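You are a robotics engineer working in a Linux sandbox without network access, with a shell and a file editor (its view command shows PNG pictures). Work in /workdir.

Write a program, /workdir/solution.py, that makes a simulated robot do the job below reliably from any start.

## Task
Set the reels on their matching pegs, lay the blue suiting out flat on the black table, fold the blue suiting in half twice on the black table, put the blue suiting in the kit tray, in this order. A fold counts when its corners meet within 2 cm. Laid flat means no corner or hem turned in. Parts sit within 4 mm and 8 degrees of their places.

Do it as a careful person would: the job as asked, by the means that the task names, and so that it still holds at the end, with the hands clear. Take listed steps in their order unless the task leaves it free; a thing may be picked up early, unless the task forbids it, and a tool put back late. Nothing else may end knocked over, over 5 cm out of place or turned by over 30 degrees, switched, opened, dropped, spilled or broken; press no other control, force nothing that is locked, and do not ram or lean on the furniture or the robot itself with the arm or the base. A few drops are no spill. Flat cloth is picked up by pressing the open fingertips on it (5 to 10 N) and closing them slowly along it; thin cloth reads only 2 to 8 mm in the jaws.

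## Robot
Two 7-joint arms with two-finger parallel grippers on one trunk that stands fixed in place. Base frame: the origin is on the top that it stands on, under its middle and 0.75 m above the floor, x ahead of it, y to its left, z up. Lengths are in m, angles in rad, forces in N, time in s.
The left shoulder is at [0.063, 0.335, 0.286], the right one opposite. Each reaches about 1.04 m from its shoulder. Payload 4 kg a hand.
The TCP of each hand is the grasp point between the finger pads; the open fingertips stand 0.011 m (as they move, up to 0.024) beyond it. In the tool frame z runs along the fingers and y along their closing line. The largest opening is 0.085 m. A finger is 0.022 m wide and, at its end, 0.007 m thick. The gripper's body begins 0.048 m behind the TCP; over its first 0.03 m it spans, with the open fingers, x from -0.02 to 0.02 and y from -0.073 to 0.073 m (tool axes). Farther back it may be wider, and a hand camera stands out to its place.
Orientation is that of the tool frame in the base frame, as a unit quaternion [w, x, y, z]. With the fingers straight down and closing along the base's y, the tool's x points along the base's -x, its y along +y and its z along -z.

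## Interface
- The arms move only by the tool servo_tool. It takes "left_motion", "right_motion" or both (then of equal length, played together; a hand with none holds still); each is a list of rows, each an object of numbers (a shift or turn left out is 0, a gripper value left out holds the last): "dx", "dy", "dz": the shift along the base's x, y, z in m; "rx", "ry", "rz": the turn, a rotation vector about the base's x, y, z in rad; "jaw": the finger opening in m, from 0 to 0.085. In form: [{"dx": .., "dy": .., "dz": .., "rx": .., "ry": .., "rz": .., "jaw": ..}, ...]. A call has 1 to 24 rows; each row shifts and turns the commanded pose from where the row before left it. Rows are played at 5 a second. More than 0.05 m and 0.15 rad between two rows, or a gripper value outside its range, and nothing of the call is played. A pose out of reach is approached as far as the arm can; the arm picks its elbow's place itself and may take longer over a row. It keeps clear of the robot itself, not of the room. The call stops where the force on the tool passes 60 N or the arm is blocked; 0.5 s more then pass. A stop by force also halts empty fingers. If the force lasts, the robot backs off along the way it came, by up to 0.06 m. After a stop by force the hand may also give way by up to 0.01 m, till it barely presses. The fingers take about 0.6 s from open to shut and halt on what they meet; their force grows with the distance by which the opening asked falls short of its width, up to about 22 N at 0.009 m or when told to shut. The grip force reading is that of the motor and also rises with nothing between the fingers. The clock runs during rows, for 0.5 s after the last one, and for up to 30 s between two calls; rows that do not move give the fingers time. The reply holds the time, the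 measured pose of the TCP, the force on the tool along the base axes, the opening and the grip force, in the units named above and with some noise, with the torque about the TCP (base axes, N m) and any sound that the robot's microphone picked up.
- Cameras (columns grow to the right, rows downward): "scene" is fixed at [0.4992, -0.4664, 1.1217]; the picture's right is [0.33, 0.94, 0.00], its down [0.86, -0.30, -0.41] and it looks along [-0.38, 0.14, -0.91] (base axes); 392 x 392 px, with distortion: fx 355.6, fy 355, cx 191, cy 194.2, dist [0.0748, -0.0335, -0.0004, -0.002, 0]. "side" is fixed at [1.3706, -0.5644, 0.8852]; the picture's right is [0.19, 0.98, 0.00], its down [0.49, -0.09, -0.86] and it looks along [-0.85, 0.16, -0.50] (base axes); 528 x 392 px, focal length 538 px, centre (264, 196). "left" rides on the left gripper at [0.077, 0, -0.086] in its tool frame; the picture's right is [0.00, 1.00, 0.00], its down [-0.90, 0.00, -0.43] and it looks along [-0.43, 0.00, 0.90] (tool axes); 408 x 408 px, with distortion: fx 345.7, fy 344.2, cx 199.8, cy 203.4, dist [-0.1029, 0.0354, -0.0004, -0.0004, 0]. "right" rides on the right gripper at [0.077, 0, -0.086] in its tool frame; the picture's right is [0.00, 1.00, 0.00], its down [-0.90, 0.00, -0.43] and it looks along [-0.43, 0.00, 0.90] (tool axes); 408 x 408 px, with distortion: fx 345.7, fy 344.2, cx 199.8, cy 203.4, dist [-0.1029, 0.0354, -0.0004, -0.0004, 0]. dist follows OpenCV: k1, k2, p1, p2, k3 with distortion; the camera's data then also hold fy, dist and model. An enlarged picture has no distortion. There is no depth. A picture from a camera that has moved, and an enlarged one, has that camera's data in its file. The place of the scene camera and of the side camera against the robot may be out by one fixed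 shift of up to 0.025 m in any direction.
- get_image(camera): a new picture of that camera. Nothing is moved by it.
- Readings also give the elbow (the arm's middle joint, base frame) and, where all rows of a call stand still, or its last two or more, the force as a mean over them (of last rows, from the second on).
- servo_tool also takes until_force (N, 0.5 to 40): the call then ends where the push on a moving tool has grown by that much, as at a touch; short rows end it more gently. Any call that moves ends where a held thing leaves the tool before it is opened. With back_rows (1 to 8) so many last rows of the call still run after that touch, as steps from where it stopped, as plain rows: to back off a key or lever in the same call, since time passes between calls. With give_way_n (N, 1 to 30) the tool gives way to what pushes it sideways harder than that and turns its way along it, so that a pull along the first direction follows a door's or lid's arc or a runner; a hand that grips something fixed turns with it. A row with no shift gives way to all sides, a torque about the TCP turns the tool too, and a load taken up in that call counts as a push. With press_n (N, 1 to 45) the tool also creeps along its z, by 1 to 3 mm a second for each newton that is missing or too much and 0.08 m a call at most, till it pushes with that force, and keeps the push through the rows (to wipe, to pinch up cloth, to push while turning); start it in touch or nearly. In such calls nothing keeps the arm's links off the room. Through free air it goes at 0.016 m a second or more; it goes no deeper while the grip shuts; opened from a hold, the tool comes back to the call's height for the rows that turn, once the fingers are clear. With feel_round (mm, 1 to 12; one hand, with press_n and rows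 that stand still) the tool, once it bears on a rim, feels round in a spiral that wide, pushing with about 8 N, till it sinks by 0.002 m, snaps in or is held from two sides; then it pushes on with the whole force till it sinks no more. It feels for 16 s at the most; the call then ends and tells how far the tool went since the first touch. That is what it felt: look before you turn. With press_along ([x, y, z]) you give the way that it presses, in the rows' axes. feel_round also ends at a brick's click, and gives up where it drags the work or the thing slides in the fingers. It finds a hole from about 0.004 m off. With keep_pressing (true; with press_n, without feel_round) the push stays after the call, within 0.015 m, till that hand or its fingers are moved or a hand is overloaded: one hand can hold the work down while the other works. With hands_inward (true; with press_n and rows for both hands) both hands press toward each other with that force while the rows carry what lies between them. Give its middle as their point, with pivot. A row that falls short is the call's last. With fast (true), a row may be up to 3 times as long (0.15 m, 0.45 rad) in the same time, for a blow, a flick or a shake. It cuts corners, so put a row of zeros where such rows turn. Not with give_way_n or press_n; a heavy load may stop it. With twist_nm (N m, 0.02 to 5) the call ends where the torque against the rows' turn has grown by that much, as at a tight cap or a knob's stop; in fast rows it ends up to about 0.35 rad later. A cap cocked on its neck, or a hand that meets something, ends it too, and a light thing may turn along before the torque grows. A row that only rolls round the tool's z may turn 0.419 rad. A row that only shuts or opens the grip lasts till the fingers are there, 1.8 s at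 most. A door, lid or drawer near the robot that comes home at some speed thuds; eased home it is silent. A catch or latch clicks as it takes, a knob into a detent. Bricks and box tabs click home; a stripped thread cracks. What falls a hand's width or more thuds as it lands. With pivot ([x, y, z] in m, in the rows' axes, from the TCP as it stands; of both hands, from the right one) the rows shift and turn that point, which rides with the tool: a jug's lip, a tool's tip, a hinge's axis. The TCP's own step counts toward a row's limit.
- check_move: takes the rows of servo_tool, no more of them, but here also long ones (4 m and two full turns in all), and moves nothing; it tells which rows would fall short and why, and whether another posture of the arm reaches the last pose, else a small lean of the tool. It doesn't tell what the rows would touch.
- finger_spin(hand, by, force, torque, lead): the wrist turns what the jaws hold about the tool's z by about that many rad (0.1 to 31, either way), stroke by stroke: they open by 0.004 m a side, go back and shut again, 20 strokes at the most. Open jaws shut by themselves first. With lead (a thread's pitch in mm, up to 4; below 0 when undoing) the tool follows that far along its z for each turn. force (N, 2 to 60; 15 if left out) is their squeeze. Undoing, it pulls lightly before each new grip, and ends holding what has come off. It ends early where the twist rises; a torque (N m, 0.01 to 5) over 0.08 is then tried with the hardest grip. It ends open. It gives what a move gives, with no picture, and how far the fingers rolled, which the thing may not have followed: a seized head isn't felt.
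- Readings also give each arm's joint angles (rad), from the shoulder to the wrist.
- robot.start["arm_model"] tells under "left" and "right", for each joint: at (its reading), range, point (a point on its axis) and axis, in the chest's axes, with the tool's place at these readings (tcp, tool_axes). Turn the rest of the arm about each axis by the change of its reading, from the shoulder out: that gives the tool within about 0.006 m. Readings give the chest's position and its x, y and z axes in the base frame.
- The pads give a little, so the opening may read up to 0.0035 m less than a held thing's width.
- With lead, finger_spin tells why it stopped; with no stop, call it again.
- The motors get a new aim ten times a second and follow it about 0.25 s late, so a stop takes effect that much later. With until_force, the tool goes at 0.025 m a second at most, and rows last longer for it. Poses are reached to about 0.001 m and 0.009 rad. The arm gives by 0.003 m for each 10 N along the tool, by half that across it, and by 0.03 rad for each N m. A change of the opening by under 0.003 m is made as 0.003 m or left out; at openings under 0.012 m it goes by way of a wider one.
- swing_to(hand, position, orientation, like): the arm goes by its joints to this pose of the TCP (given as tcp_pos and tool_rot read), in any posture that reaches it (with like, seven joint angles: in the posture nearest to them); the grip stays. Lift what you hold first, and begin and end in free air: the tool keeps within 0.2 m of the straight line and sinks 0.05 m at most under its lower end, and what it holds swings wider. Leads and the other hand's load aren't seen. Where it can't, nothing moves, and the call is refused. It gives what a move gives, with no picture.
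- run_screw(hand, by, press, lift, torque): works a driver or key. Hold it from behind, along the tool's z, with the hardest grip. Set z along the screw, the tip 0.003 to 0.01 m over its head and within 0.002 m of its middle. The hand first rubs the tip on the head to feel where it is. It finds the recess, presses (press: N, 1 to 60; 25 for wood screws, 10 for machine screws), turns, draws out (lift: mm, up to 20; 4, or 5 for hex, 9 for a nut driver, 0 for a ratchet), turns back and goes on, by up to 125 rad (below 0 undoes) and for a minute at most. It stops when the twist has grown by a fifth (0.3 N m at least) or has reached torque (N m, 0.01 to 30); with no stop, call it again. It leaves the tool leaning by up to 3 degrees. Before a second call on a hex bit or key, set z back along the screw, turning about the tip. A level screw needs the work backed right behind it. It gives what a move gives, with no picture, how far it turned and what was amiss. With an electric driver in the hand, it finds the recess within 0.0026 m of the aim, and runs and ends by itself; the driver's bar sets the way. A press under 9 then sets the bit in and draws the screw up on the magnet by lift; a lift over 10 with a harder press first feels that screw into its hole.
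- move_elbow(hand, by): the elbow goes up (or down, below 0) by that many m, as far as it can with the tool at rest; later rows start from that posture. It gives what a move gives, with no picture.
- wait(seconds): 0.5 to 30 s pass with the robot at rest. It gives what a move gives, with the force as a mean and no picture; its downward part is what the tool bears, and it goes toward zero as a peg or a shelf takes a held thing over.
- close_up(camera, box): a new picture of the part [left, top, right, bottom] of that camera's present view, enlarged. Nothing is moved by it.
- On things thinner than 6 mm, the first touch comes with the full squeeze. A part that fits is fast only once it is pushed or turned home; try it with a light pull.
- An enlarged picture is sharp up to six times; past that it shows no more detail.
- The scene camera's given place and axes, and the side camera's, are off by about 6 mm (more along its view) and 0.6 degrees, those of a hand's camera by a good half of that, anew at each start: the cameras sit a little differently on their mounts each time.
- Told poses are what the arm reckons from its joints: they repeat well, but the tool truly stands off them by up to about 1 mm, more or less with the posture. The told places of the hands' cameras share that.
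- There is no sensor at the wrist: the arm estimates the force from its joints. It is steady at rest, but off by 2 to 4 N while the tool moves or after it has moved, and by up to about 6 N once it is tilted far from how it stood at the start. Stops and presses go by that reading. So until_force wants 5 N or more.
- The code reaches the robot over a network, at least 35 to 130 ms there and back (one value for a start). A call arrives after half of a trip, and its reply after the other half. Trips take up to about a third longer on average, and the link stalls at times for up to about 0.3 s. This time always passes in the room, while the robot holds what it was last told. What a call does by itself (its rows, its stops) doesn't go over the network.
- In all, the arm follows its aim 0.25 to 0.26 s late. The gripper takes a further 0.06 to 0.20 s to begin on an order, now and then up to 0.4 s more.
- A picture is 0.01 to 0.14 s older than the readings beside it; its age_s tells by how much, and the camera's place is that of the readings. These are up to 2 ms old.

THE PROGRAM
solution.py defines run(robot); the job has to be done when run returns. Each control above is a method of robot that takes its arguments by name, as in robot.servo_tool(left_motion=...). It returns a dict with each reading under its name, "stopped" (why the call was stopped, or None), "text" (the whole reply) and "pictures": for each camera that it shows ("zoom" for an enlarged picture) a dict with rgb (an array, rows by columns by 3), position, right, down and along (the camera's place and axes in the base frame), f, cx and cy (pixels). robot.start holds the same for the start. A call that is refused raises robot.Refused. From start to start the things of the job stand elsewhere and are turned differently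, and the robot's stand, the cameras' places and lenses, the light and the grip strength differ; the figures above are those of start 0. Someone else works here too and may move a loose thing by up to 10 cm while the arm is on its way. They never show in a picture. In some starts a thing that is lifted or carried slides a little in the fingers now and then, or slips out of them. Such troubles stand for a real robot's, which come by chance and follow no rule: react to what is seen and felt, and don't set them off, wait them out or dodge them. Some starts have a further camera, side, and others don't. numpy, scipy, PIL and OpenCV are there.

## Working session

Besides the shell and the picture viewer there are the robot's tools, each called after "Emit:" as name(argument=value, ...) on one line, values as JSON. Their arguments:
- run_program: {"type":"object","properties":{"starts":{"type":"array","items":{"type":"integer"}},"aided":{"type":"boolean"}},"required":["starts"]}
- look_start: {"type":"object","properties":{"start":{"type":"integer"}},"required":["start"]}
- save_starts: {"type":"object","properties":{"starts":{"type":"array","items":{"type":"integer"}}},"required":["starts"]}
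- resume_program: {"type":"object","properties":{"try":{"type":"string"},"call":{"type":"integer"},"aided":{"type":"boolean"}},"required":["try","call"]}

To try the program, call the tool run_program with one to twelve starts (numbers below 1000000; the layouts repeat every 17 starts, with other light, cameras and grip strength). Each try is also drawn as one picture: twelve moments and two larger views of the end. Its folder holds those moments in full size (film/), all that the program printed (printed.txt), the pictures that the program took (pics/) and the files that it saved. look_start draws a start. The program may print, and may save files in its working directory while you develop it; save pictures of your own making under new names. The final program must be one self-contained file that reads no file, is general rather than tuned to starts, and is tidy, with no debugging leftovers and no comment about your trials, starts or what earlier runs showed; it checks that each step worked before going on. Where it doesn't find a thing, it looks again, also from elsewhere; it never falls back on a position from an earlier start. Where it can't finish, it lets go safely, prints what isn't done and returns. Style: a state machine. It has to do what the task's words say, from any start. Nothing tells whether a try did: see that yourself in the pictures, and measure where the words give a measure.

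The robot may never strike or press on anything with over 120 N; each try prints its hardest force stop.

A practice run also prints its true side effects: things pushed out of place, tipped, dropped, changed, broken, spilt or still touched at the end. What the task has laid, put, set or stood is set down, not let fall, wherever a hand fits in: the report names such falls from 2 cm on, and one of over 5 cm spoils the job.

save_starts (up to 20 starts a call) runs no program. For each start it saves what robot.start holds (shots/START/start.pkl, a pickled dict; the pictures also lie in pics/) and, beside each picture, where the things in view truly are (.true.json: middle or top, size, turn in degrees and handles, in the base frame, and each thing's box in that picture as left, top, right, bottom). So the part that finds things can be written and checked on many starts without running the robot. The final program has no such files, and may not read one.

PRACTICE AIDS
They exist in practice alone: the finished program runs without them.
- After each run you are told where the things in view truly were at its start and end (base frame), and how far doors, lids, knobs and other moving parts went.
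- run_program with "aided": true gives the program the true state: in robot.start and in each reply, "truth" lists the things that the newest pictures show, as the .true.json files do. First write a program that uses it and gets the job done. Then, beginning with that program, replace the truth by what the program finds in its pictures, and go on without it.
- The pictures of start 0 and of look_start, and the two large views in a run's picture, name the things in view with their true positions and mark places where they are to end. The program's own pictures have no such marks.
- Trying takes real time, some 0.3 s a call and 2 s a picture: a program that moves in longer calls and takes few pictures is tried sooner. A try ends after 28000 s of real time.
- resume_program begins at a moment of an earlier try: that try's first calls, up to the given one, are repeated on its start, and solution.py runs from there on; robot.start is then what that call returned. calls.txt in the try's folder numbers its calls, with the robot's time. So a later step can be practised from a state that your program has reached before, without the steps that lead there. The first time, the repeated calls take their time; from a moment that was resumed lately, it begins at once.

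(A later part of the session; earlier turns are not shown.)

```bash
cd /workdir && cat src/80_fold.py src/85_stow.py src/90_job.py dev/hook.py dev/x3.py
```

```text
# ---------------------------------------------------------------- folding

FOLDED = 0.146  # what a side measures when it is folded in half
OVERHANG = 0.0215  # a hem is drawn this far over the table's edge, so that the jaws get it by its faces
PIN_LAG = {"left": 0.003, "right": 0.0}  # by how much the cloth falls behind a fingertip that draws it; a leaning one rolls
HEM_LINE = -0.42  # the y of the cloth's left side at that time
FROM_CORNER = 0.02
LEAD = 0.004  # the first fold's upper layer is laid this far to the right, as it needs more length round the second fold
INWARD = {"left": -1, "right": 1}  # along y, from each hand's corner
SLANT = {"left": (deg(64), deg(19)), "right": (deg(27), deg(18))}  # the wrist's bearing and rise from the hem
HEM_POSTURE = {"left": [0.85, 1.1, 0.0, 1.0, -1.5, 0.8, 1.1], "right": [-0.3, 0.9, 0.0, 1.4, 0.6, 1.5, -1.2]}

# Stations of a hand: how far out its lower pad is, how high, by how many degrees it is raised, and the opening.
UNDER_HEM = [(0.032, 0.03, 20, 0.054), (0.03, -0.032, 0, 0.054), (0.004, -0.032, 0, 0.054)]
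SCOOP = [(0.004, -0.022, 0, 0.046), (0.007, -0.016, 0, 0.04), (0.01, -0.011, 0, 0.034), (0.01, -0.007, 0, 0.029), (0.008, -0.004, 0, 0.024),
         (0.006, -0.002, 0, 0.019), (0.005, -0.001, 0, 0.013), (0.005, 0.0, 0, 0.007), *[(0.005, 0.0, 0, 0.0)] * 3]


def squared_up(corners):
    """A quad's corners, anticlockwise from the rear one on the right."""
    return np.roll(corners, -np.argmin(corners.sum(1)), axis=0)


def hem_pose(hand, tip, raised, jaw=0.0, turn=0.0):
    """The pose with one jaw over the other and the lower pad's inmost corner at tip. It is raised about the hem."""
    swing, rise = SLANT[hand]
    axes = Rotation.from_euler("yz", [-raised, turn]).as_matrix() @ tool_axes(pose((0, 0), 0, swing + math.pi / 2, 0, math.pi / 2 - rise))
    yaw, tilt, roll = Rotation.from_matrix(axes @ FINGERS_DOWN).as_euler("ZYX")
    return np.r_[tip + axes @ [0.011, jaw / 2, -finger_reach(jaw)], nearest_turn(yaw, deg(120)), tilt, roll]


class FoldStates:
    """A fold: both hands take the front hem, let the cloth hang, draw it back onto the table till only
    the other hem stands over the edge, look where that lies, and bring their own hem down on it."""

    def follow(self, places, stations, step=0.025, turn=0.0):
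        """Takes the hands through stations, which are reckoned from {hand: place}."""
        stations = [(*station, 0.0)[:4] for station in stations]
        ways = {h: [hem_pose(h, np.r_[xy + out * heading(turn), z], deg(raised), jaw, turn) for out, z, raised, jaw in stations] for h, xy in places.items()}
        self.rig.move(ways, step, jaw=[station[3] for station in stations])

    def gauge_camera(self):
        """A second look, from the far side, tells how the right camera sits on its hand."""
        rig = self.rig
        other = self.view_cloth(self.cloth_at, 0.46, deg(175))
        if other is None or np.linalg.norm(other.centre - self.cloth.centre) > 0.025:
            return self.judge_spread
        sightings = [[(c.view.picture, np.r_[corner, 0.0]) for corner in squared_up(c.sharp_corners())] for c in (self.cloth, other)]
        mount = fit_mount(list(zip(*sightings)))
        rig.mount["right"] = rig.mount["right"] + mount
        self.corners = np.mean([[on_level(remounted(p, mount), project(p, c), 0.0) for p, c in s] for s in sightings], axis=0)
        self.table.fronts = [self.table.edge]
        for cloth in (self.cloth, other):
            view = TopView(remounted(cloth.view.picture, mount), cloth.centre, 0.52)
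            self.table.note(view, cloth_mask(view))
        truth('flat', self.corners); say('  edge', r3(self.table.fronts, 4), rig.now['time'])
        return self.push_out if self.table.felt else self.feel_edge

    def feel_edge(self):
        """The jaws will work within millimetres of the table's edge, so a fingertip checks where that is."""
        rig, seen, y = self.rig, self.table.edge, self.corners[:, 1].mean()
        start = pose((seen + FINGER_WIDTH / 2 + 0.011, y), 0.014, math.pi)
        rig.travel({"right": start + UP / 2}, jaw=0.0)
        touched = not rig.move({"right": [start]}, step=0.01, until_force=10) and rig.shift(["right"], [-0.022, 0, 0], rows=12, until_force=6)
        felt = rig.pose("right")[0] - FINGER_WIDTH / 2
        say('  felt', touched, r3(felt, 4), 'seen', r3(seen, 4), rig.now['right_ft_force'], rig.now['time'])
        rig.shift(["right"], [0.008, 0, 0])
        rig.rise(["right"], 0.08)
        if touched and abs(felt - seen) < 0.008:
            self.table.felt, self.table.sight_error = felt, np.array([seen - felt, 0.0, 0.0])
            self.corners = self.corners + [felt - seen, 0.0]
        return self.push_out

    def push_out(self):
        """Both hands pin the front corners and draw them out over the table's edge."""
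        rig, front = self.rig, dict(zip(HANDS, self.corners[[2, 1]]))
        width, along = np.linalg.norm(front["left"] - front["right"]), unit(front["left"] - front["right"])
        self.hem = {"left": np.array([self.table.edge + OVERHANG, HEM_LINE]), "right": np.array([self.table.edge + OVERHANG, HEM_LINE - width])}
        spots = {h: front[h] + 0.02 * INWARD[h] * along + 0.045 * left_of(along) for h in HANDS}
        goals = {h: self.hem[h] + [PIN_LAG[h] - 0.045, 0.02 * INWARD[h]] for h in HANDS}
        leans = {"left": deg(31), "right": deg(-10)}
        rig.pin({h: pose(spots[h], 0, bearing(along), leans[h]) for h in HANDS}, force=6.0)
        rig.slide({h: goals[h] - spots[h] for h in HANDS}, deg(90) - bearing(along), force=6.0)
        rig.rise(HANDS, 0.13)
        truth('pushed')
        return self.take_hem

    def see_hem(self, out):
        """{hand: where it sees its corner} of a hem that lies about that far out over the table's edge."""
        self.follow(self.places, [(out - 0.044, 0.042, 42)], 0.02)
        self.rig.tag = 'hem'
        corners = {h: hem_corner(self.rig.picture(h), [self.table.edge + out, self.hem[h][1]], -INWARD[h], max(out, 0)) for h in self.places}
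        self.rig.tag = ''
        say('  hem', {h: None if c is None else r3(c * 1000, 0) for h, c in corners.items()})
        shifts = [corner - self.hem[h] for h, corner in corners.items() if corner is not None]
        if not shifts:
            raise Trouble("no corner shows at the table's edge")
        return {h: self.hem[h] + shifts[0] if corner is None else corner for h, corner in corners.items()}

    def clamp_hem(self, inset):
        """Scoops up the overhanging hem and shuts the jaws on it, that far from its corners."""
        rig, edge = self.rig, self.table.edge
        self.places = {h: np.array([edge, corner[1] + INWARD[h] * FROM_CORNER]) for h, corner in self.hem.items()}
        for hand, place in self.places.items():
            rig.swing(hand, hem_pose(hand, np.r_[place, 0.12], deg(35)), HEM_POSTURE[hand])
        self.hem = self.see_hem(OVERHANG)
        if max(abs(corner[0] - edge - OVERHANG) for corner in self.hem.values()) > 0.011:
            raise Trouble("the hem doesn't stand over the edge as it should")
        self.places = {h: np.array([edge, corner[1] + INWARD[h] * inset]) for h, corner in self.hem.items()}
        self.follow(self.places, UNDER_HEM)
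        truth('open')
        self.follow(self.places, SCOOP)
        truth('gripped'); say('  gaps', [rig.gap(h) for h in self.hem], [rig.now[h + '_ft_force'] for h in self.hem], rig.now['time'])
        if min(map(rig.gap, self.hem)) < ONE_PLY:
            raise Trouble("the jaws missed the hem")

    def take_hem(self):
        self.clamp_hem(FROM_CORNER)
        return self.double_over

    def double_over(self):
        rig, places = self.rig, self.places
        first = places["left"][1] - places["right"][1] > 0.2
        self.follow(places, [(0.008, 0.03, 12), (-0.04, 0.15, 28), (-0.03, 0.29, 28), (0.035, 0.29, 28)], 0.035)
        truth('hang')
        self.follow(places, [(0.035, 0.18, 28), (-0.055, 0.17, 28)])
        back, height = (-0.195, 0.149) if first else (-0.186, 0.144)
        for _ in range(3):
            self.follow(places, [(back, height, 28), (-0.142, 0.135, 28)], 0.018)
            truth('back')
            below = self.see_hem(-0.012)
            truth('look')
            self.follow(places, [(-0.12, 0.115, 28)])
            excess = max(corner[0] for corner in below.values()) - self.table.edge
            if excess < 0.003:
                break
            height += 0.6 * excess + 0.003
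        asides = np.array([below[h][1] - self.hem[h][1] for h in HANDS])
        aside = asides.mean() - np.clip(asides.mean(), -0.002, 0.002) - LEAD * first  # that much may be the sight's error
        slack = np.clip(0.002 + (asides[0] - asides[1]) / 4, 0.0, 0.005)  # of each half of the held hem
        bite = {h: np.clip(self.hem[h][0] - self.table.edge - 0.002, 0.01, 0.02) for h in HANDS}
        above = {h: np.array([below[h][0] - bite[h], places[h][1] + aside - INWARD[h] * slack]) for h in HANDS}
        raised = 25 + 8 * ramp(self.table.edge - below["left"][0], 0.005, 0.025)  # keeps the knuckles off the table
        self.follow(above, [(-0.1, 0.115, 28), (-0.045, 0.062, 28), (-0.012, 0.028, raised), (0.0, 0.01, raised)], 0.014)
        truth('laid'); say('  aside', r3(aside), rig.now['time'], [rig.now[h + '_ft_force'] for h in HANDS])
        self.fallback = self.judge_strip if first else self.judge_packet
        self.follow(above, [(0.0, 0.011, raised, 0.007), *[(0.0, 0.011, raised, 0.015)] * 2, (0.035, 0.016, raised, 0.015), (0.04, 0.06, raised, 0.015)], 0.012)
        truth('left')
        self.cloth_at = np.mean(list(above.values()), axis=0) - [0.055, 0]
        return self.fallback

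    def judge_strip(self):
        self.cloth = cloth = self.see_cloth(0.42)
        if self.needs_drawing_in(cloth, 0.01):
            return self.draw_in
        self.corners = corners = squared_up(cloth.sharp_corners())
        truth('strip', corners)
        sides, faults = sides_of(corners), shape_faults(cloth, cloth.quad())
        say('  strip', r3(sides), r3(faults), r3(cloth.area / SIDE ** 2))
        widths, lengths = np.sort(sides).reshape(2, 2)
        if np.abs(widths - FOLDED).max() > 0.011 or lengths.min() < 0.28 or max(faults[:2]) > 0.012:
            return self.pull_open
        along = corners[1] + corners[2] - corners[0] - corners[3]
        placed = sides[0] > sides[1] and abs(bearing(along)) < deg(12) and np.linalg.norm(corners.mean(0) - self.strip_place()) < 0.03
        return self.push_out if placed else self.turn_strip

    def strip_place(self):
        return np.array([self.table.edge - 0.175, HEM_LINE - 0.105])

    def turn_strip(self):
        """Turns the strip's end to the table's edge. Pinned across the end that has the longer way, it doesn't buckle."""
        rig, corners = self.rig, self.corners
        along = nearest_turn(bearing(max(corners - np.roll(corners, 1, 0), key=np.linalg.norm)), deg(45), math.pi)
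        self.cloth_at = self.strip_place()
        for reach, tilt in ((0.128, deg(25)), (0.128, deg(33)), (0.09, deg(33)), (0.05, deg(33))):
            start, end = corners.mean(0) - reach * heading(along), self.cloth_at - reach * heading(0)
            if rig.wrist_room([start], along, tilt) > WRIST_ROOM:
                break
        rig.pin({"right": pose(start, 0, along, tilt)}, 0.085)
        rig.slide({"right": end - start}, -along)
        rig.rise(["right"], 0.08)
        return self.judge_strip

    def is_packet(self, cloth, slack=0.011):
        corners = squared_up(cloth.quad())
        sides, faults = sides_of(corners), shape_faults(cloth, corners)
        truth('packet', corners)
        say('  packet', r3(sides), r3(faults), r3(cloth.area / SIDE ** 2), 't', self.rig.now['time'])
        return np.abs(sides - FOLDED).max() < slack and max(faults[:2]) < slack + 0.001

    def judge_packet(self):
        self.fallback = self.judge_packet
        self.cloth = cloth = self.see_cloth(0.3)
        if cloth.centre[1] > TRAY_SIDE:
            if not self.lies_in_tray(cloth):
                return self.pull_open
            self.done, self.after_reels = 3, self.finish
            return self.make_way
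        if self.needs_drawing_in(cloth, 0.0):
            return self.draw_in
        if not self.is_packet(cloth):
            return self.pull_open
        self.done, self.after_reels = 2, self.take_packet
        return self.survey_tray


# ---------------------------------------------------------------- into the tray

RIGHT_PARK = pose((0.3, -0.6), 0.25, deg(90))
PACKET_OVERHANG = 0.026  # more than for one layer, so that the jaws also get the shortest of the four
PACKET_HOLD = 0.068  # from the packet's open corner, along its hems


class StowStates:
    """The right hand takes the packet by its four hems and lays it in the tray."""

    def take_packet(self):
        rig, corners = self.rig, squared_up(self.cloth.quad())
        self.fallback = self.judge_packet
        self.stand_by(LEFT_PARK)
        along = unit(corners[2] - corners[1])
        spot = corners[1:3].mean(0) + 0.04 * left_of(along)
        self.hem = {"right": np.array([self.table.edge + PACKET_OVERHANG, spot[1] - FOLDED / 2])}
        rig.pin({"right": pose(spot, 0, nearest_turn(bearing(along) + math.pi / 2, math.pi, math.pi))}, 0.085)
        rig.slide({"right": [self.hem["right"][0] - 0.04 - spot[0], 0.0]}, deg(90) - bearing(along))
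        rig.rise(["right"], 0.13)
        truth('pushed')
        self.clamp_hem(PACKET_HOLD)
        return self.lay_packet

    def lay_packet(self):
        rig, tray, place = self.rig, self.tray, self.places["right"]
        turn = nearest_turn(bearing(tray.out), 0.0, math.pi / 2)
        bed = {"right": tray.bed + (PACKET_HOLD - FOLDED / 2) * left_of(heading(turn)) - 0.005 * heading(turn)}
        self.follow(self.places, [(0.006, 0.035, 15), (-0.035, 0.1, 35), (-0.085, 0.15, 45), (-0.095, 0.22, 45)])
        truth('hang')
        self.cloth_at = tray.bed
        self.follow({"right": np.array([place[0], -0.3])}, [(-0.095, 0.22, 45)], 0.035)
        self.follow(bed, [(-0.05, 0.22, 45), (-0.082, 0.17, 45)], 0.03, turn)
        truth('carried')
        self.follow(bed, [(-0.082, 0.14, 45), (-0.05, 0.118, 45), (0.0, 0.078, 42), (0.04, 0.036, 35), (0.056, 0.017, 30)], 0.014, turn)
        truth('laid'); say('  force', rig.now['right_ft_force'])
        self.follow(bed, [(0.056, 0.018, 30, 0.009), *[(0.056, 0.018, 30, 0.018)] * 2, (0.08, 0.03, 30, 0.018), (0.09, 0.09, 30, 0.018)], 0.012, turn)
        truth('left')
        self.after_reels = self.judge_tray
        return self.make_way

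    def make_way(self):
        self.rig.station("right", RIGHT_PARK, 0.25, 0.085)
        return self.survey_tray

    def lies_in_tray(self, cloth):
        truth('tray'); say('  in tray', r3(self.tray.local(cloth.quad())), r3(cloth.centre - self.tray.bed))
        return self.is_packet(cloth, 0.02) and self.tray.floor_at(cloth.centre) > 0 and self.tray.room(cloth.outline).min() > 0

    def judge_tray(self):
        """The pictures that found the reels on their pegs should also show the packet. Else it is looked for."""
        for picture in self.survey.pictures:
            view = TopView(picture, self.tray.bed, 0.3, TRAY_FLOOR)
            mask = cloth_mask(view)
            if mask is not None and self.lies_in_tray(Cloth(view, mask)):
                return self.finish
        return self.judge_packet

    def finish(self):
        self.done = 3
        self.rig.station("right", RIGHT_PARK, 0.25, 0.085)
        self.stand_by(LEFT_PARK)


# ---------------------------------------------------------------- the job

CLOTH_STEPS = ["lay the suiting flat", "fold it twice", "put it in the tray"]
MOST_VISITS = 40  # of any one state
MOST_TROUBLES = 8  # of any one kind
TIME_LIMIT = 3000.0


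class Job(ReelStates, FlatStates, FoldStates, StowStates):
    """Each state is a method that does one step, checks it and returns the next state."""

    def __init__(self, robot):
        self.rig, self.history, self.troubles = Rig(robot), [], Counter()
        self.reels_set, self.done = False, 0  # how many of the cloth's steps are done
        self.fallback = self.locate_tray  # where to go on from after trouble
        self.after_reels = self.judge_spread  # and from a look that finds the reels on their pegs
        self.tray = self.survey = self.discs = self.held = None
        self.reels = {}
        self.table, self.cloth_at = Table(), LOOKOUTS[0]
        self.cloth = self.dent = self.pair = self.holds = self.corners = self.hem = self.places = None
        self.leftward = 0.0
        self.shares = {}  # how far open the cloth lay after each spread since it was last pulled open
        self.smoothed = []  # (place on the cloth, depth) of the dents that were stroked since it was last laid

    def lately(self, state, steps=0):
        """How often a state came up in so many last steps, or at all."""
        return self.history[-steps:].count(state)

    def worth_going_on(self):
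        return (max(Counter(self.history).values(), default=0) < MOST_VISITS and max(self.troubles.values(), default=0) < MOST_TROUBLES
                and self.rig.now["time"] < TIME_LIMIT)

    def run(self):
        state = self.fallback
        while state is not None and self.worth_going_on():
            self.history.append(state.__name__)
            try:
                state = state()
            except Trouble as trouble:
                print(f"{state.__name__}: {trouble}")
                say(f"{state.__name__}: {trouble}", self.rig.now['time']); truth('trouble')
                self.troubles[str(trouble)] += 1
                state = self.recover
        if state is not None:
            with suppress(Trouble):
                self.recover()
        left = ["set the reels on their pegs"] * (not self.reels_set) + CLOTH_STEPS[self.done:]
        print("not done: " + "; ".join(left) if left else "done")

    def recover(self):
        """Sets down what the hands hold and takes them clear."""
        rig = self.rig
        if self.held:
            self.put_reel_back()
        poses = {h: rig.pose(h) for h in HANDS}
        on_edge = [h for h, p in poses.items() if abs(p[5]) > deg(40)]  # one jaw over the other
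        holding = [h for h in HANDS if ONE_PLY < rig.gap(h) < 0.012]
        if any(poses[h][2] > 0.06 or poses[h][0] > 0.34 and h not in on_edge for h in holding):
            with suppress(Trouble):
                self.set_cloth_down(holding)
        rig.play({h: [{"jaw": max(min(rig.gap(h), 0.085), 0.016 if h in on_edge else 0.028)}] for h in HANDS})
        if on_edge:
            with suppress(Trouble):
                rig.shift(on_edge, [0.04, 0, 0.004], rows=3)
        rig.rise(HANDS, 0.1)
        return self.fallback

    def set_cloth_down(self, hands):
        """Carries hanging cloth back over the table and lays it there."""
        ways = {}
        for hand in hands:
            p = self.rig.pose(hand)
            y = min(p[1], {"left": -0.46, "right": -0.56}[hand])
            ways[hand] = [np.r_[place, p[3:]] for place in ((*p[:2], max(p[2], 0.28)), (0.28, y, 0.28), (0.17, y, 0.26), (0.3, y, 0.045))]
            self.cloth_at = np.array([0.22, y - 0.05])
        self.rig.move(ways, step=0.03, strict=False)


def run(robot):
    Job(robot).run()


# ---- dev hook
import pickle, time as _time
LOG, PICS, TRUTH, LENIENT = [], [], {}, False
def r3(v, n=3): return np.round(np.asarray(v, float), n).tolist()
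def say(*a):
    LOG.append(' '.join(str(x) for x in a))
    open('log.txt', 'w').write('\n'.join(LOG) + '\n')
def dump(): pickle.dump(PICS, open('log.pkl', 'wb'))
_init, _call = Rig.__init__, Rig.call
def init(self, robot):
    if 'arm_model' not in robot.start:
        robot.start.update({k: v for k, v in robot.wait(seconds=0.5).items() if k != 'pictures'})
        robot.start['arm_model'] = {'left': {'point': [[0.06, 0.33, -0.1283], [0.0627, 0.3347, 0.0]]}, 'right': {'point': [[0.06, -0.33, -0.1283], [0.0569, -0.3344, 0.0]]}}
        robot.start['pictures'] = {}
    self.ncalls = 0
    for t in robot.start.get('truth') or []: TRUTH[t['name'] + ('_top' if 'top' in t else '')] = t
    _init(self, robot)
def call(self, tool, **kw):
    self.ncalls += 1
    r = _call(self, tool, **kw)
    for t in r.get('truth') or []: TRUTH[t['name'] + ('_top' if 'top' in t else '')] = t
    if tool in ('get_image', 'close_up'):
        PICS.append(dict(cam=kw['camera'], pic=r['pictures'][kw['camera'] if tool == 'get_image' else 'zoom'], truth=r.get('truth'), tag=getattr(self, 'tag', ''), n=self.ncalls,
                         tcp={h: (self.now[h + '_tcp_pos'], self.now[h + '_tool_rot'], self.now[h + '_finger_gap']) for h in HANDS}))
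    return r
Rig.__init__, Rig.call = init, call
def note(kind, **kw):
    if kind == 'cloth':
        c = kw['cloth']; t = TRUTH.get('blue suiting', {})
        say('look %d' % (len(PICS) - 1), 'open', t.get('lies_open'), 'top', t.get('top_z'), np.round(np.array(t.get('own_corners', [])) * 1000).astype(int).tolist())
        PICS[-1]['cloth'] = dict(outline=c.outline, hem=c.hem, corner=c.corner, tips=c.tips, centre=c.centre)
    else:
        PICS[-1].update(kw)
def truth(tag, quad=None):
    t = TRUTH.get('blue suiting')
    if not t: return
    C = np.array(t['own_corners']) * 1000
    d = np.linalg.norm(C[:, None] - C[None], axis=-1)
    extra = ''
    if tag == 'flat':
        m = C[:, :2].mean(0); truth.order = [int(np.argmin(np.linalg.norm(C[:, :2] - q * 1000, axis=1))) for q in quad]
        extra = 'seen-true %s' % np.round(quad * 1000 - C[truth.order, :2]).astype(int).tolist()
    C = C[getattr(truth, 'order', [0, 1, 2, 3])]
    if tag in ('strip', 'laid', 'hang', 'left'): extra = 'R %s L %s' % ((C[1] - C[0]).round().astype(int).tolist(), (C[2] - C[3]).round().astype(int).tolist())
    if d.max() < 90: extra = 'rel %s max %d' % ((C - C.mean(0)).round().astype(int).tolist(), d.max())
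    say('   T', tag, C.round().astype(int).tolist(), 'open', t.get('lies_open'), 'top', t.get('top_z'), extra)
def study(job):
    """extra looks at the open corner of a packet"""
    rig = job.rig
    if job.cloth is None: return
    c = squared_up(job.cloth.quad())
    yaw = rig.pose('right')[3]
    try:
        rig.tag = 'study'
        rig.close_up('right', [*c[1], 0.004], 0.16)
        rig.travel({'right': pose(c[1] + [0.05, -0.03], 0.15, deg(160), 0.0)}, height=0.15, strict=False)
        rig.close_up('right', [*c[1], 0.004], 0.12)
    except Trouble as t: say('study', t)
    rig.tag = ''
def run(robot):
    global TIME_LIMIT, PACKET_HOLD
    TIME_LIMIT = 700
    PACKET_HOLD = 0.05 if int(np.asarray(robot.start['pictures']['scene']['rgb']).sum()) % 2 else 0.062
    say('hold', PACKET_HOLD)
    job = Job(robot)
    try: job.run()
    finally:
        say(dict(Counter(job.history)), job.rig.now['time'])
        dump()
```

```bash
cd /workdir && cat src/40_cloth_vision.py
```

```text
# ---------------------------------------------------------------- seeing the cloth

SPACING = 0.002  # between the points of an outline


def blueness(rgb):
    return (rgb[..., 2] - rgb[..., 0]) / (rgb[..., 2] + rgb[..., 0] + 16.0)


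def cloth_mask(view):
    """The cloth's silhouette, or None. Colour ratios keep shadows out of it."""
    blue = blueness(blur(view.rgb, 0.9))
    smooth = blur(blue, 4)
    if view.seen.mean() < 0.1:
        return None
    ground, peak = np.percentile(smooth[view.seen], [35, 99])
    if peak - ground < 0.12:
        return None
    core = largest(opened((smooth > (ground + peak) / 2) & view.seen, 4))
    if core.sum() * view.step ** 2 < 0.004:
        return None
    around = grown(core, 25) & ~grown(core, 10) & view.seen
    ground = np.median(smooth[around]) if around.any() else ground
    contrast = np.percentile(blue[core], 60) - ground
    if contrast < 0.17:
        return None
    level = ground + 0.45 * contrast
    mask = opened(closed((blue > level) & grown(core, 30) & view.seen, 3), 1)
    mask = ndimage.binary_fill_holes(largest(mask))
    # Chalk on the table shines through the cloth: bridge the bites that it takes out of the edge.
    red = cv2.medianBlur(view.rgb[..., 0].astype(np.uint8), 7)
    backdrop = cv2.morphologyEx(red, cv2.MORPH_OPEN, np.ones((81, 81), np.uint8))
    chalk = opened((red > 1.6 * backdrop.astype(float) + 12) & (blur(blue, 2) < level), 3)
    patches, count = ndimage.label(grown(chalk, 14))
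    for k in range(1, count + 1):
        patch = patches == k
        if (patch & mask).sum() > 100 and patch.sum() * view.step ** 2 < 0.014:
            hull = cv2.convexHull(cv2.findNonZero((patch & mask).astype(np.uint8)))
            mask = cv2.fillConvexPoly(mask.astype(np.uint8), hull, 1) > 0
    return ndimage.binary_fill_holes(mask)


class Cloth:
    """The cloth as seen from above: its outline (anticlockwise), and where that is hem or corner."""

    def __init__(self, view, mask):
        self.view, self.mask = view, mask
        self.area = mask.sum() * view.step ** 2
        self.centre = view.points(ndimage.center_of_mass(mask))
        self.cut_off = bool((mask & ~ndimage.binary_erosion(view.seen, iterations=4)).any())
        self.depth = (ndimage.distance_transform_edt(mask) - ndimage.distance_transform_edt(~mask)) * view.step
        self.outline = self.trace()
        self.stripes = self.stripe_field()
        self.hem, self.corner, self.tips = self.read_outline()

    def trace(self):
        contours, _ = cv2.findContours(self.mask.astype(np.uint8), cv2.RETR_EXTERNAL, cv2.CHAIN_APPROX_NONE)
        line = self.view.points(max(contours, key=len)[:, 0, ::-1])
        line = ndimage.gaussian_filter1d(line, 1.5, axis=0, mode="wrap")
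        if cv2.contourArea(line.astype(np.float32), oriented=True) < 0:
            line = line[::-1]
        line = np.vstack([line, line[:1]])
        run = np.r_[0, np.cumsum(np.linalg.norm(np.diff(line, axis=0), axis=1))]
        at = np.arange(0, run[-1], SPACING)
        return np.stack([np.interp(at, run, line[:, 0]), np.interp(at, run, line[:, 1])], 1)

    def stripe_field(self):
        """The stripes' direction as a complex number of twice its angle."""
        light = np.log(blur(self.view.rgb[..., :2].mean(-1), 0.8) + 8)
        gx, gy = np.gradient(light)
        square = -(gx + 1j * gy) ** 2 * (self.depth > 0.003)
        return (blur(square.real, 5) + 1j * blur(square.imag, 5)) / (blur(np.abs(square), 5) + 1e-9)

    def read_outline(self):
        """A hem runs along the stripes (+1) or straight across them (-1); two such meet squarely at a corner."""
        z = self.outline @ [1, 1j]
        along = np.roll(z, -5) - np.roll(z, 5)
        along /= np.abs(along) + 1e-9
        inside = z + 0.008j * along
        stripes = self.view.sample(self.stripes, np.stack([inside.real, inside.imag], 1))
        match = stripes * np.conj(along) ** 2
        match = ndimage.uniform_filter1d(match.real, 5, mode="wrap") + 1j * ndimage.uniform_filter1d(match.imag, 5, mode="wrap")
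        skew = np.abs(np.angle(match ** 2)) / 4
        hem = ramp(skew, deg(20), deg(9)) * ramp(np.abs(match), 0.3, 0.6) * np.sign(match.real)
        arms = ndimage.uniform_filter1d(hem, 17, mode="wrap")
        turn = np.angle((np.roll(z, -22) - np.roll(z, -6)) / (np.roll(z, 6) - np.roll(z, 22)))
        corner = np.sqrt(np.maximum(-np.roll(arms, 14) * np.roll(arms, -14), 0)) * ramp(np.abs(turn - math.pi / 2), deg(40), deg(15))
        bend = np.angle((np.roll(z, -10) - z) / (z - np.roll(z, 10)))
        tips = np.flatnonzero((bend == ndimage.maximum_filter1d(bend, 21, mode="wrap")) & (bend > deg(28)))
        return hem, ndimage.maximum_filter1d(corner, 7, mode="wrap"), tips

    def arc(self, i, j):
        """Indices of the outline from i on to j."""
        n = len(self.outline)
        return np.arange(i, i + (j - i) % n + 1) % n

    def inset(self, points):
        return self.view.sample(self.depth, points)

    def edge_line(self, a, b, first, last, reach):
        """(normal, offset) of the outline where it runs within reach of a-b, from first to last along it."""
        along = unit(b - a)
        s, off = (self.outline - a) @ along, (self.outline - a) @ left_of(along)
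        near = (s > first) & (s < last) & (np.abs(off) < reach)
        if near.sum() >= 10:
            vx, vy, px, py = cv2.fitLine((self.outline[near] * 1000).astype(np.float32), cv2.DIST_L1, 0, 0.01, 0.01).ravel()
            a, along = np.array([px, py]) / 1000.0, np.array([vx, vy], float)
        return left_of(along), left_of(along) @ a

    def quad(self):
        """Four corners, anticlockwise, where straight lines laid on the four sides meet."""
        corners = cv2.boxPoints(cv2.minAreaRect((self.outline * 1000).astype(np.float32))) / 1000.0
        corners = corners[np.argsort([bearing(c - corners.mean(0)) for c in corners])].astype(float)
        for reach in (0.03, 0.012, 0.006):
            lines = [self.edge_line(a, b, 0.015, np.linalg.norm(b - a) - 0.015, reach) for a, b in zip(corners, np.roll(corners, -1, 0))]
            corners = np.array([crossing(m, n) for m, n in zip(lines[-1:] + lines[:-1], lines)])
        return corners

    def dents(self, least):
        """Places on the quad's rim that the cloth falls short of, the worst first. A blunt corner counts for more."""
        corners = self.quad()
        rim = rim_of(corners)
        depth = -self.inset(rim)
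        for k, corner in enumerate(corners):
            reach = self.outline @ unit(corner - self.centre)
            tip = self.outline[reach > reach.max() - 0.01]
            depth[k * len(rim) // 4] += 0.4 * max(np.ptp(tip @ left_of(unit(corner - self.centre))) - 0.026, 0)
        worst = np.flatnonzero((depth == ndimage.maximum_filter1d(depth, 17, mode="wrap")) & (depth > least))
        return list(rim[worst[np.argsort(-depth[worst])]])

    def sharp_corners(self):
        """The quad's corners, placed by the hems right beside them."""
        quad = self.quad()
        return np.array([crossing(*(self.edge_line(c, quad[(k + side) % 4], 0.008, 0.045, 0.014) for side in (-1, 1))) for k, c in enumerate(quad)])


def crossing(line, other):
    return np.linalg.lstsq([line[0], other[0]], [line[1], other[1]], rcond=None)[0]


def table_edge(view, valid, axis, low, high):
    """Where, between low and high along x (axis 0) or y (1), the dark table ends; or None."""
    light = np.log(blur(view.rgb, 1.0) + 12)
    change = np.linalg.norm(np.gradient(light, axis=axis), axis=-1) * valid
    strength = np.percentile(change, 80, axis=1 - axis)
    ticks = view.origin[axis] + np.arange(len(strength)) * view.step
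    strength[(ticks < low) | (ticks > high)] = 0
    return ticks[np.argmax(strength)] if strength.max() > 0.07 else None


def hem_corner(picture, guess, side, droop):
    """The front corner on one side (+1 is left) of the cloth, near a guess; or None. Its y is read
    behind the length that droops."""
    view = TopView(picture, guess, 0.1)
    blue = ndimage.grey_closing(blueness(blur(view.rgb, 0.7)), 5)
    if view.seen.mean() < 0.2:
        return None
    ground, peak = np.percentile(blue[view.seen], [20, 95])
    mask = largest(opened((blue > (ground + peak) / 2) & view.seen, 2))
    if peak - ground < 0.12 or mask.sum() < 250:
        return None
    out, aside = view.x[mask], view.y[mask] * side
    tip = np.argmax(out + aside)
    beside, behind = np.abs(aside - aside[tip] + 0.012) < 0.006, np.abs(out - out[tip] + 0.012 + droop) < 0.006
    if not (beside.any() and behind.any()):
        return None
    corner = np.array([out[beside].max(), side * aside[behind].max()])
    return corner if abs(corner[1] - guess[1]) < 0.035 else None


def sides_of(corners):
    return np.linalg.norm(np.roll(corners, -1, 0) - corners, axis=1)


def rim_of(corners):
    return np.concatenate([np.linspace(a, b, 40, endpoint=False) for a, b in zip(corners, np.roll(corners, -1, 0))])


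def shape_faults(cloth, corners):
    """How far the silhouette strays from four straight sides, and how far those are from square."""
    missing = -cloth.inset(rim_of(corners)).min()
    outside = max(((a - cloth.outline) @ left_of(unit(b - a))).max() for a, b in zip(corners, np.roll(corners, -1, 0)))
    diagonals = np.linalg.norm(corners[:2] - corners[2:], axis=1)
    return missing, outside, abs(diagonals[0] - diagonals[1])
```

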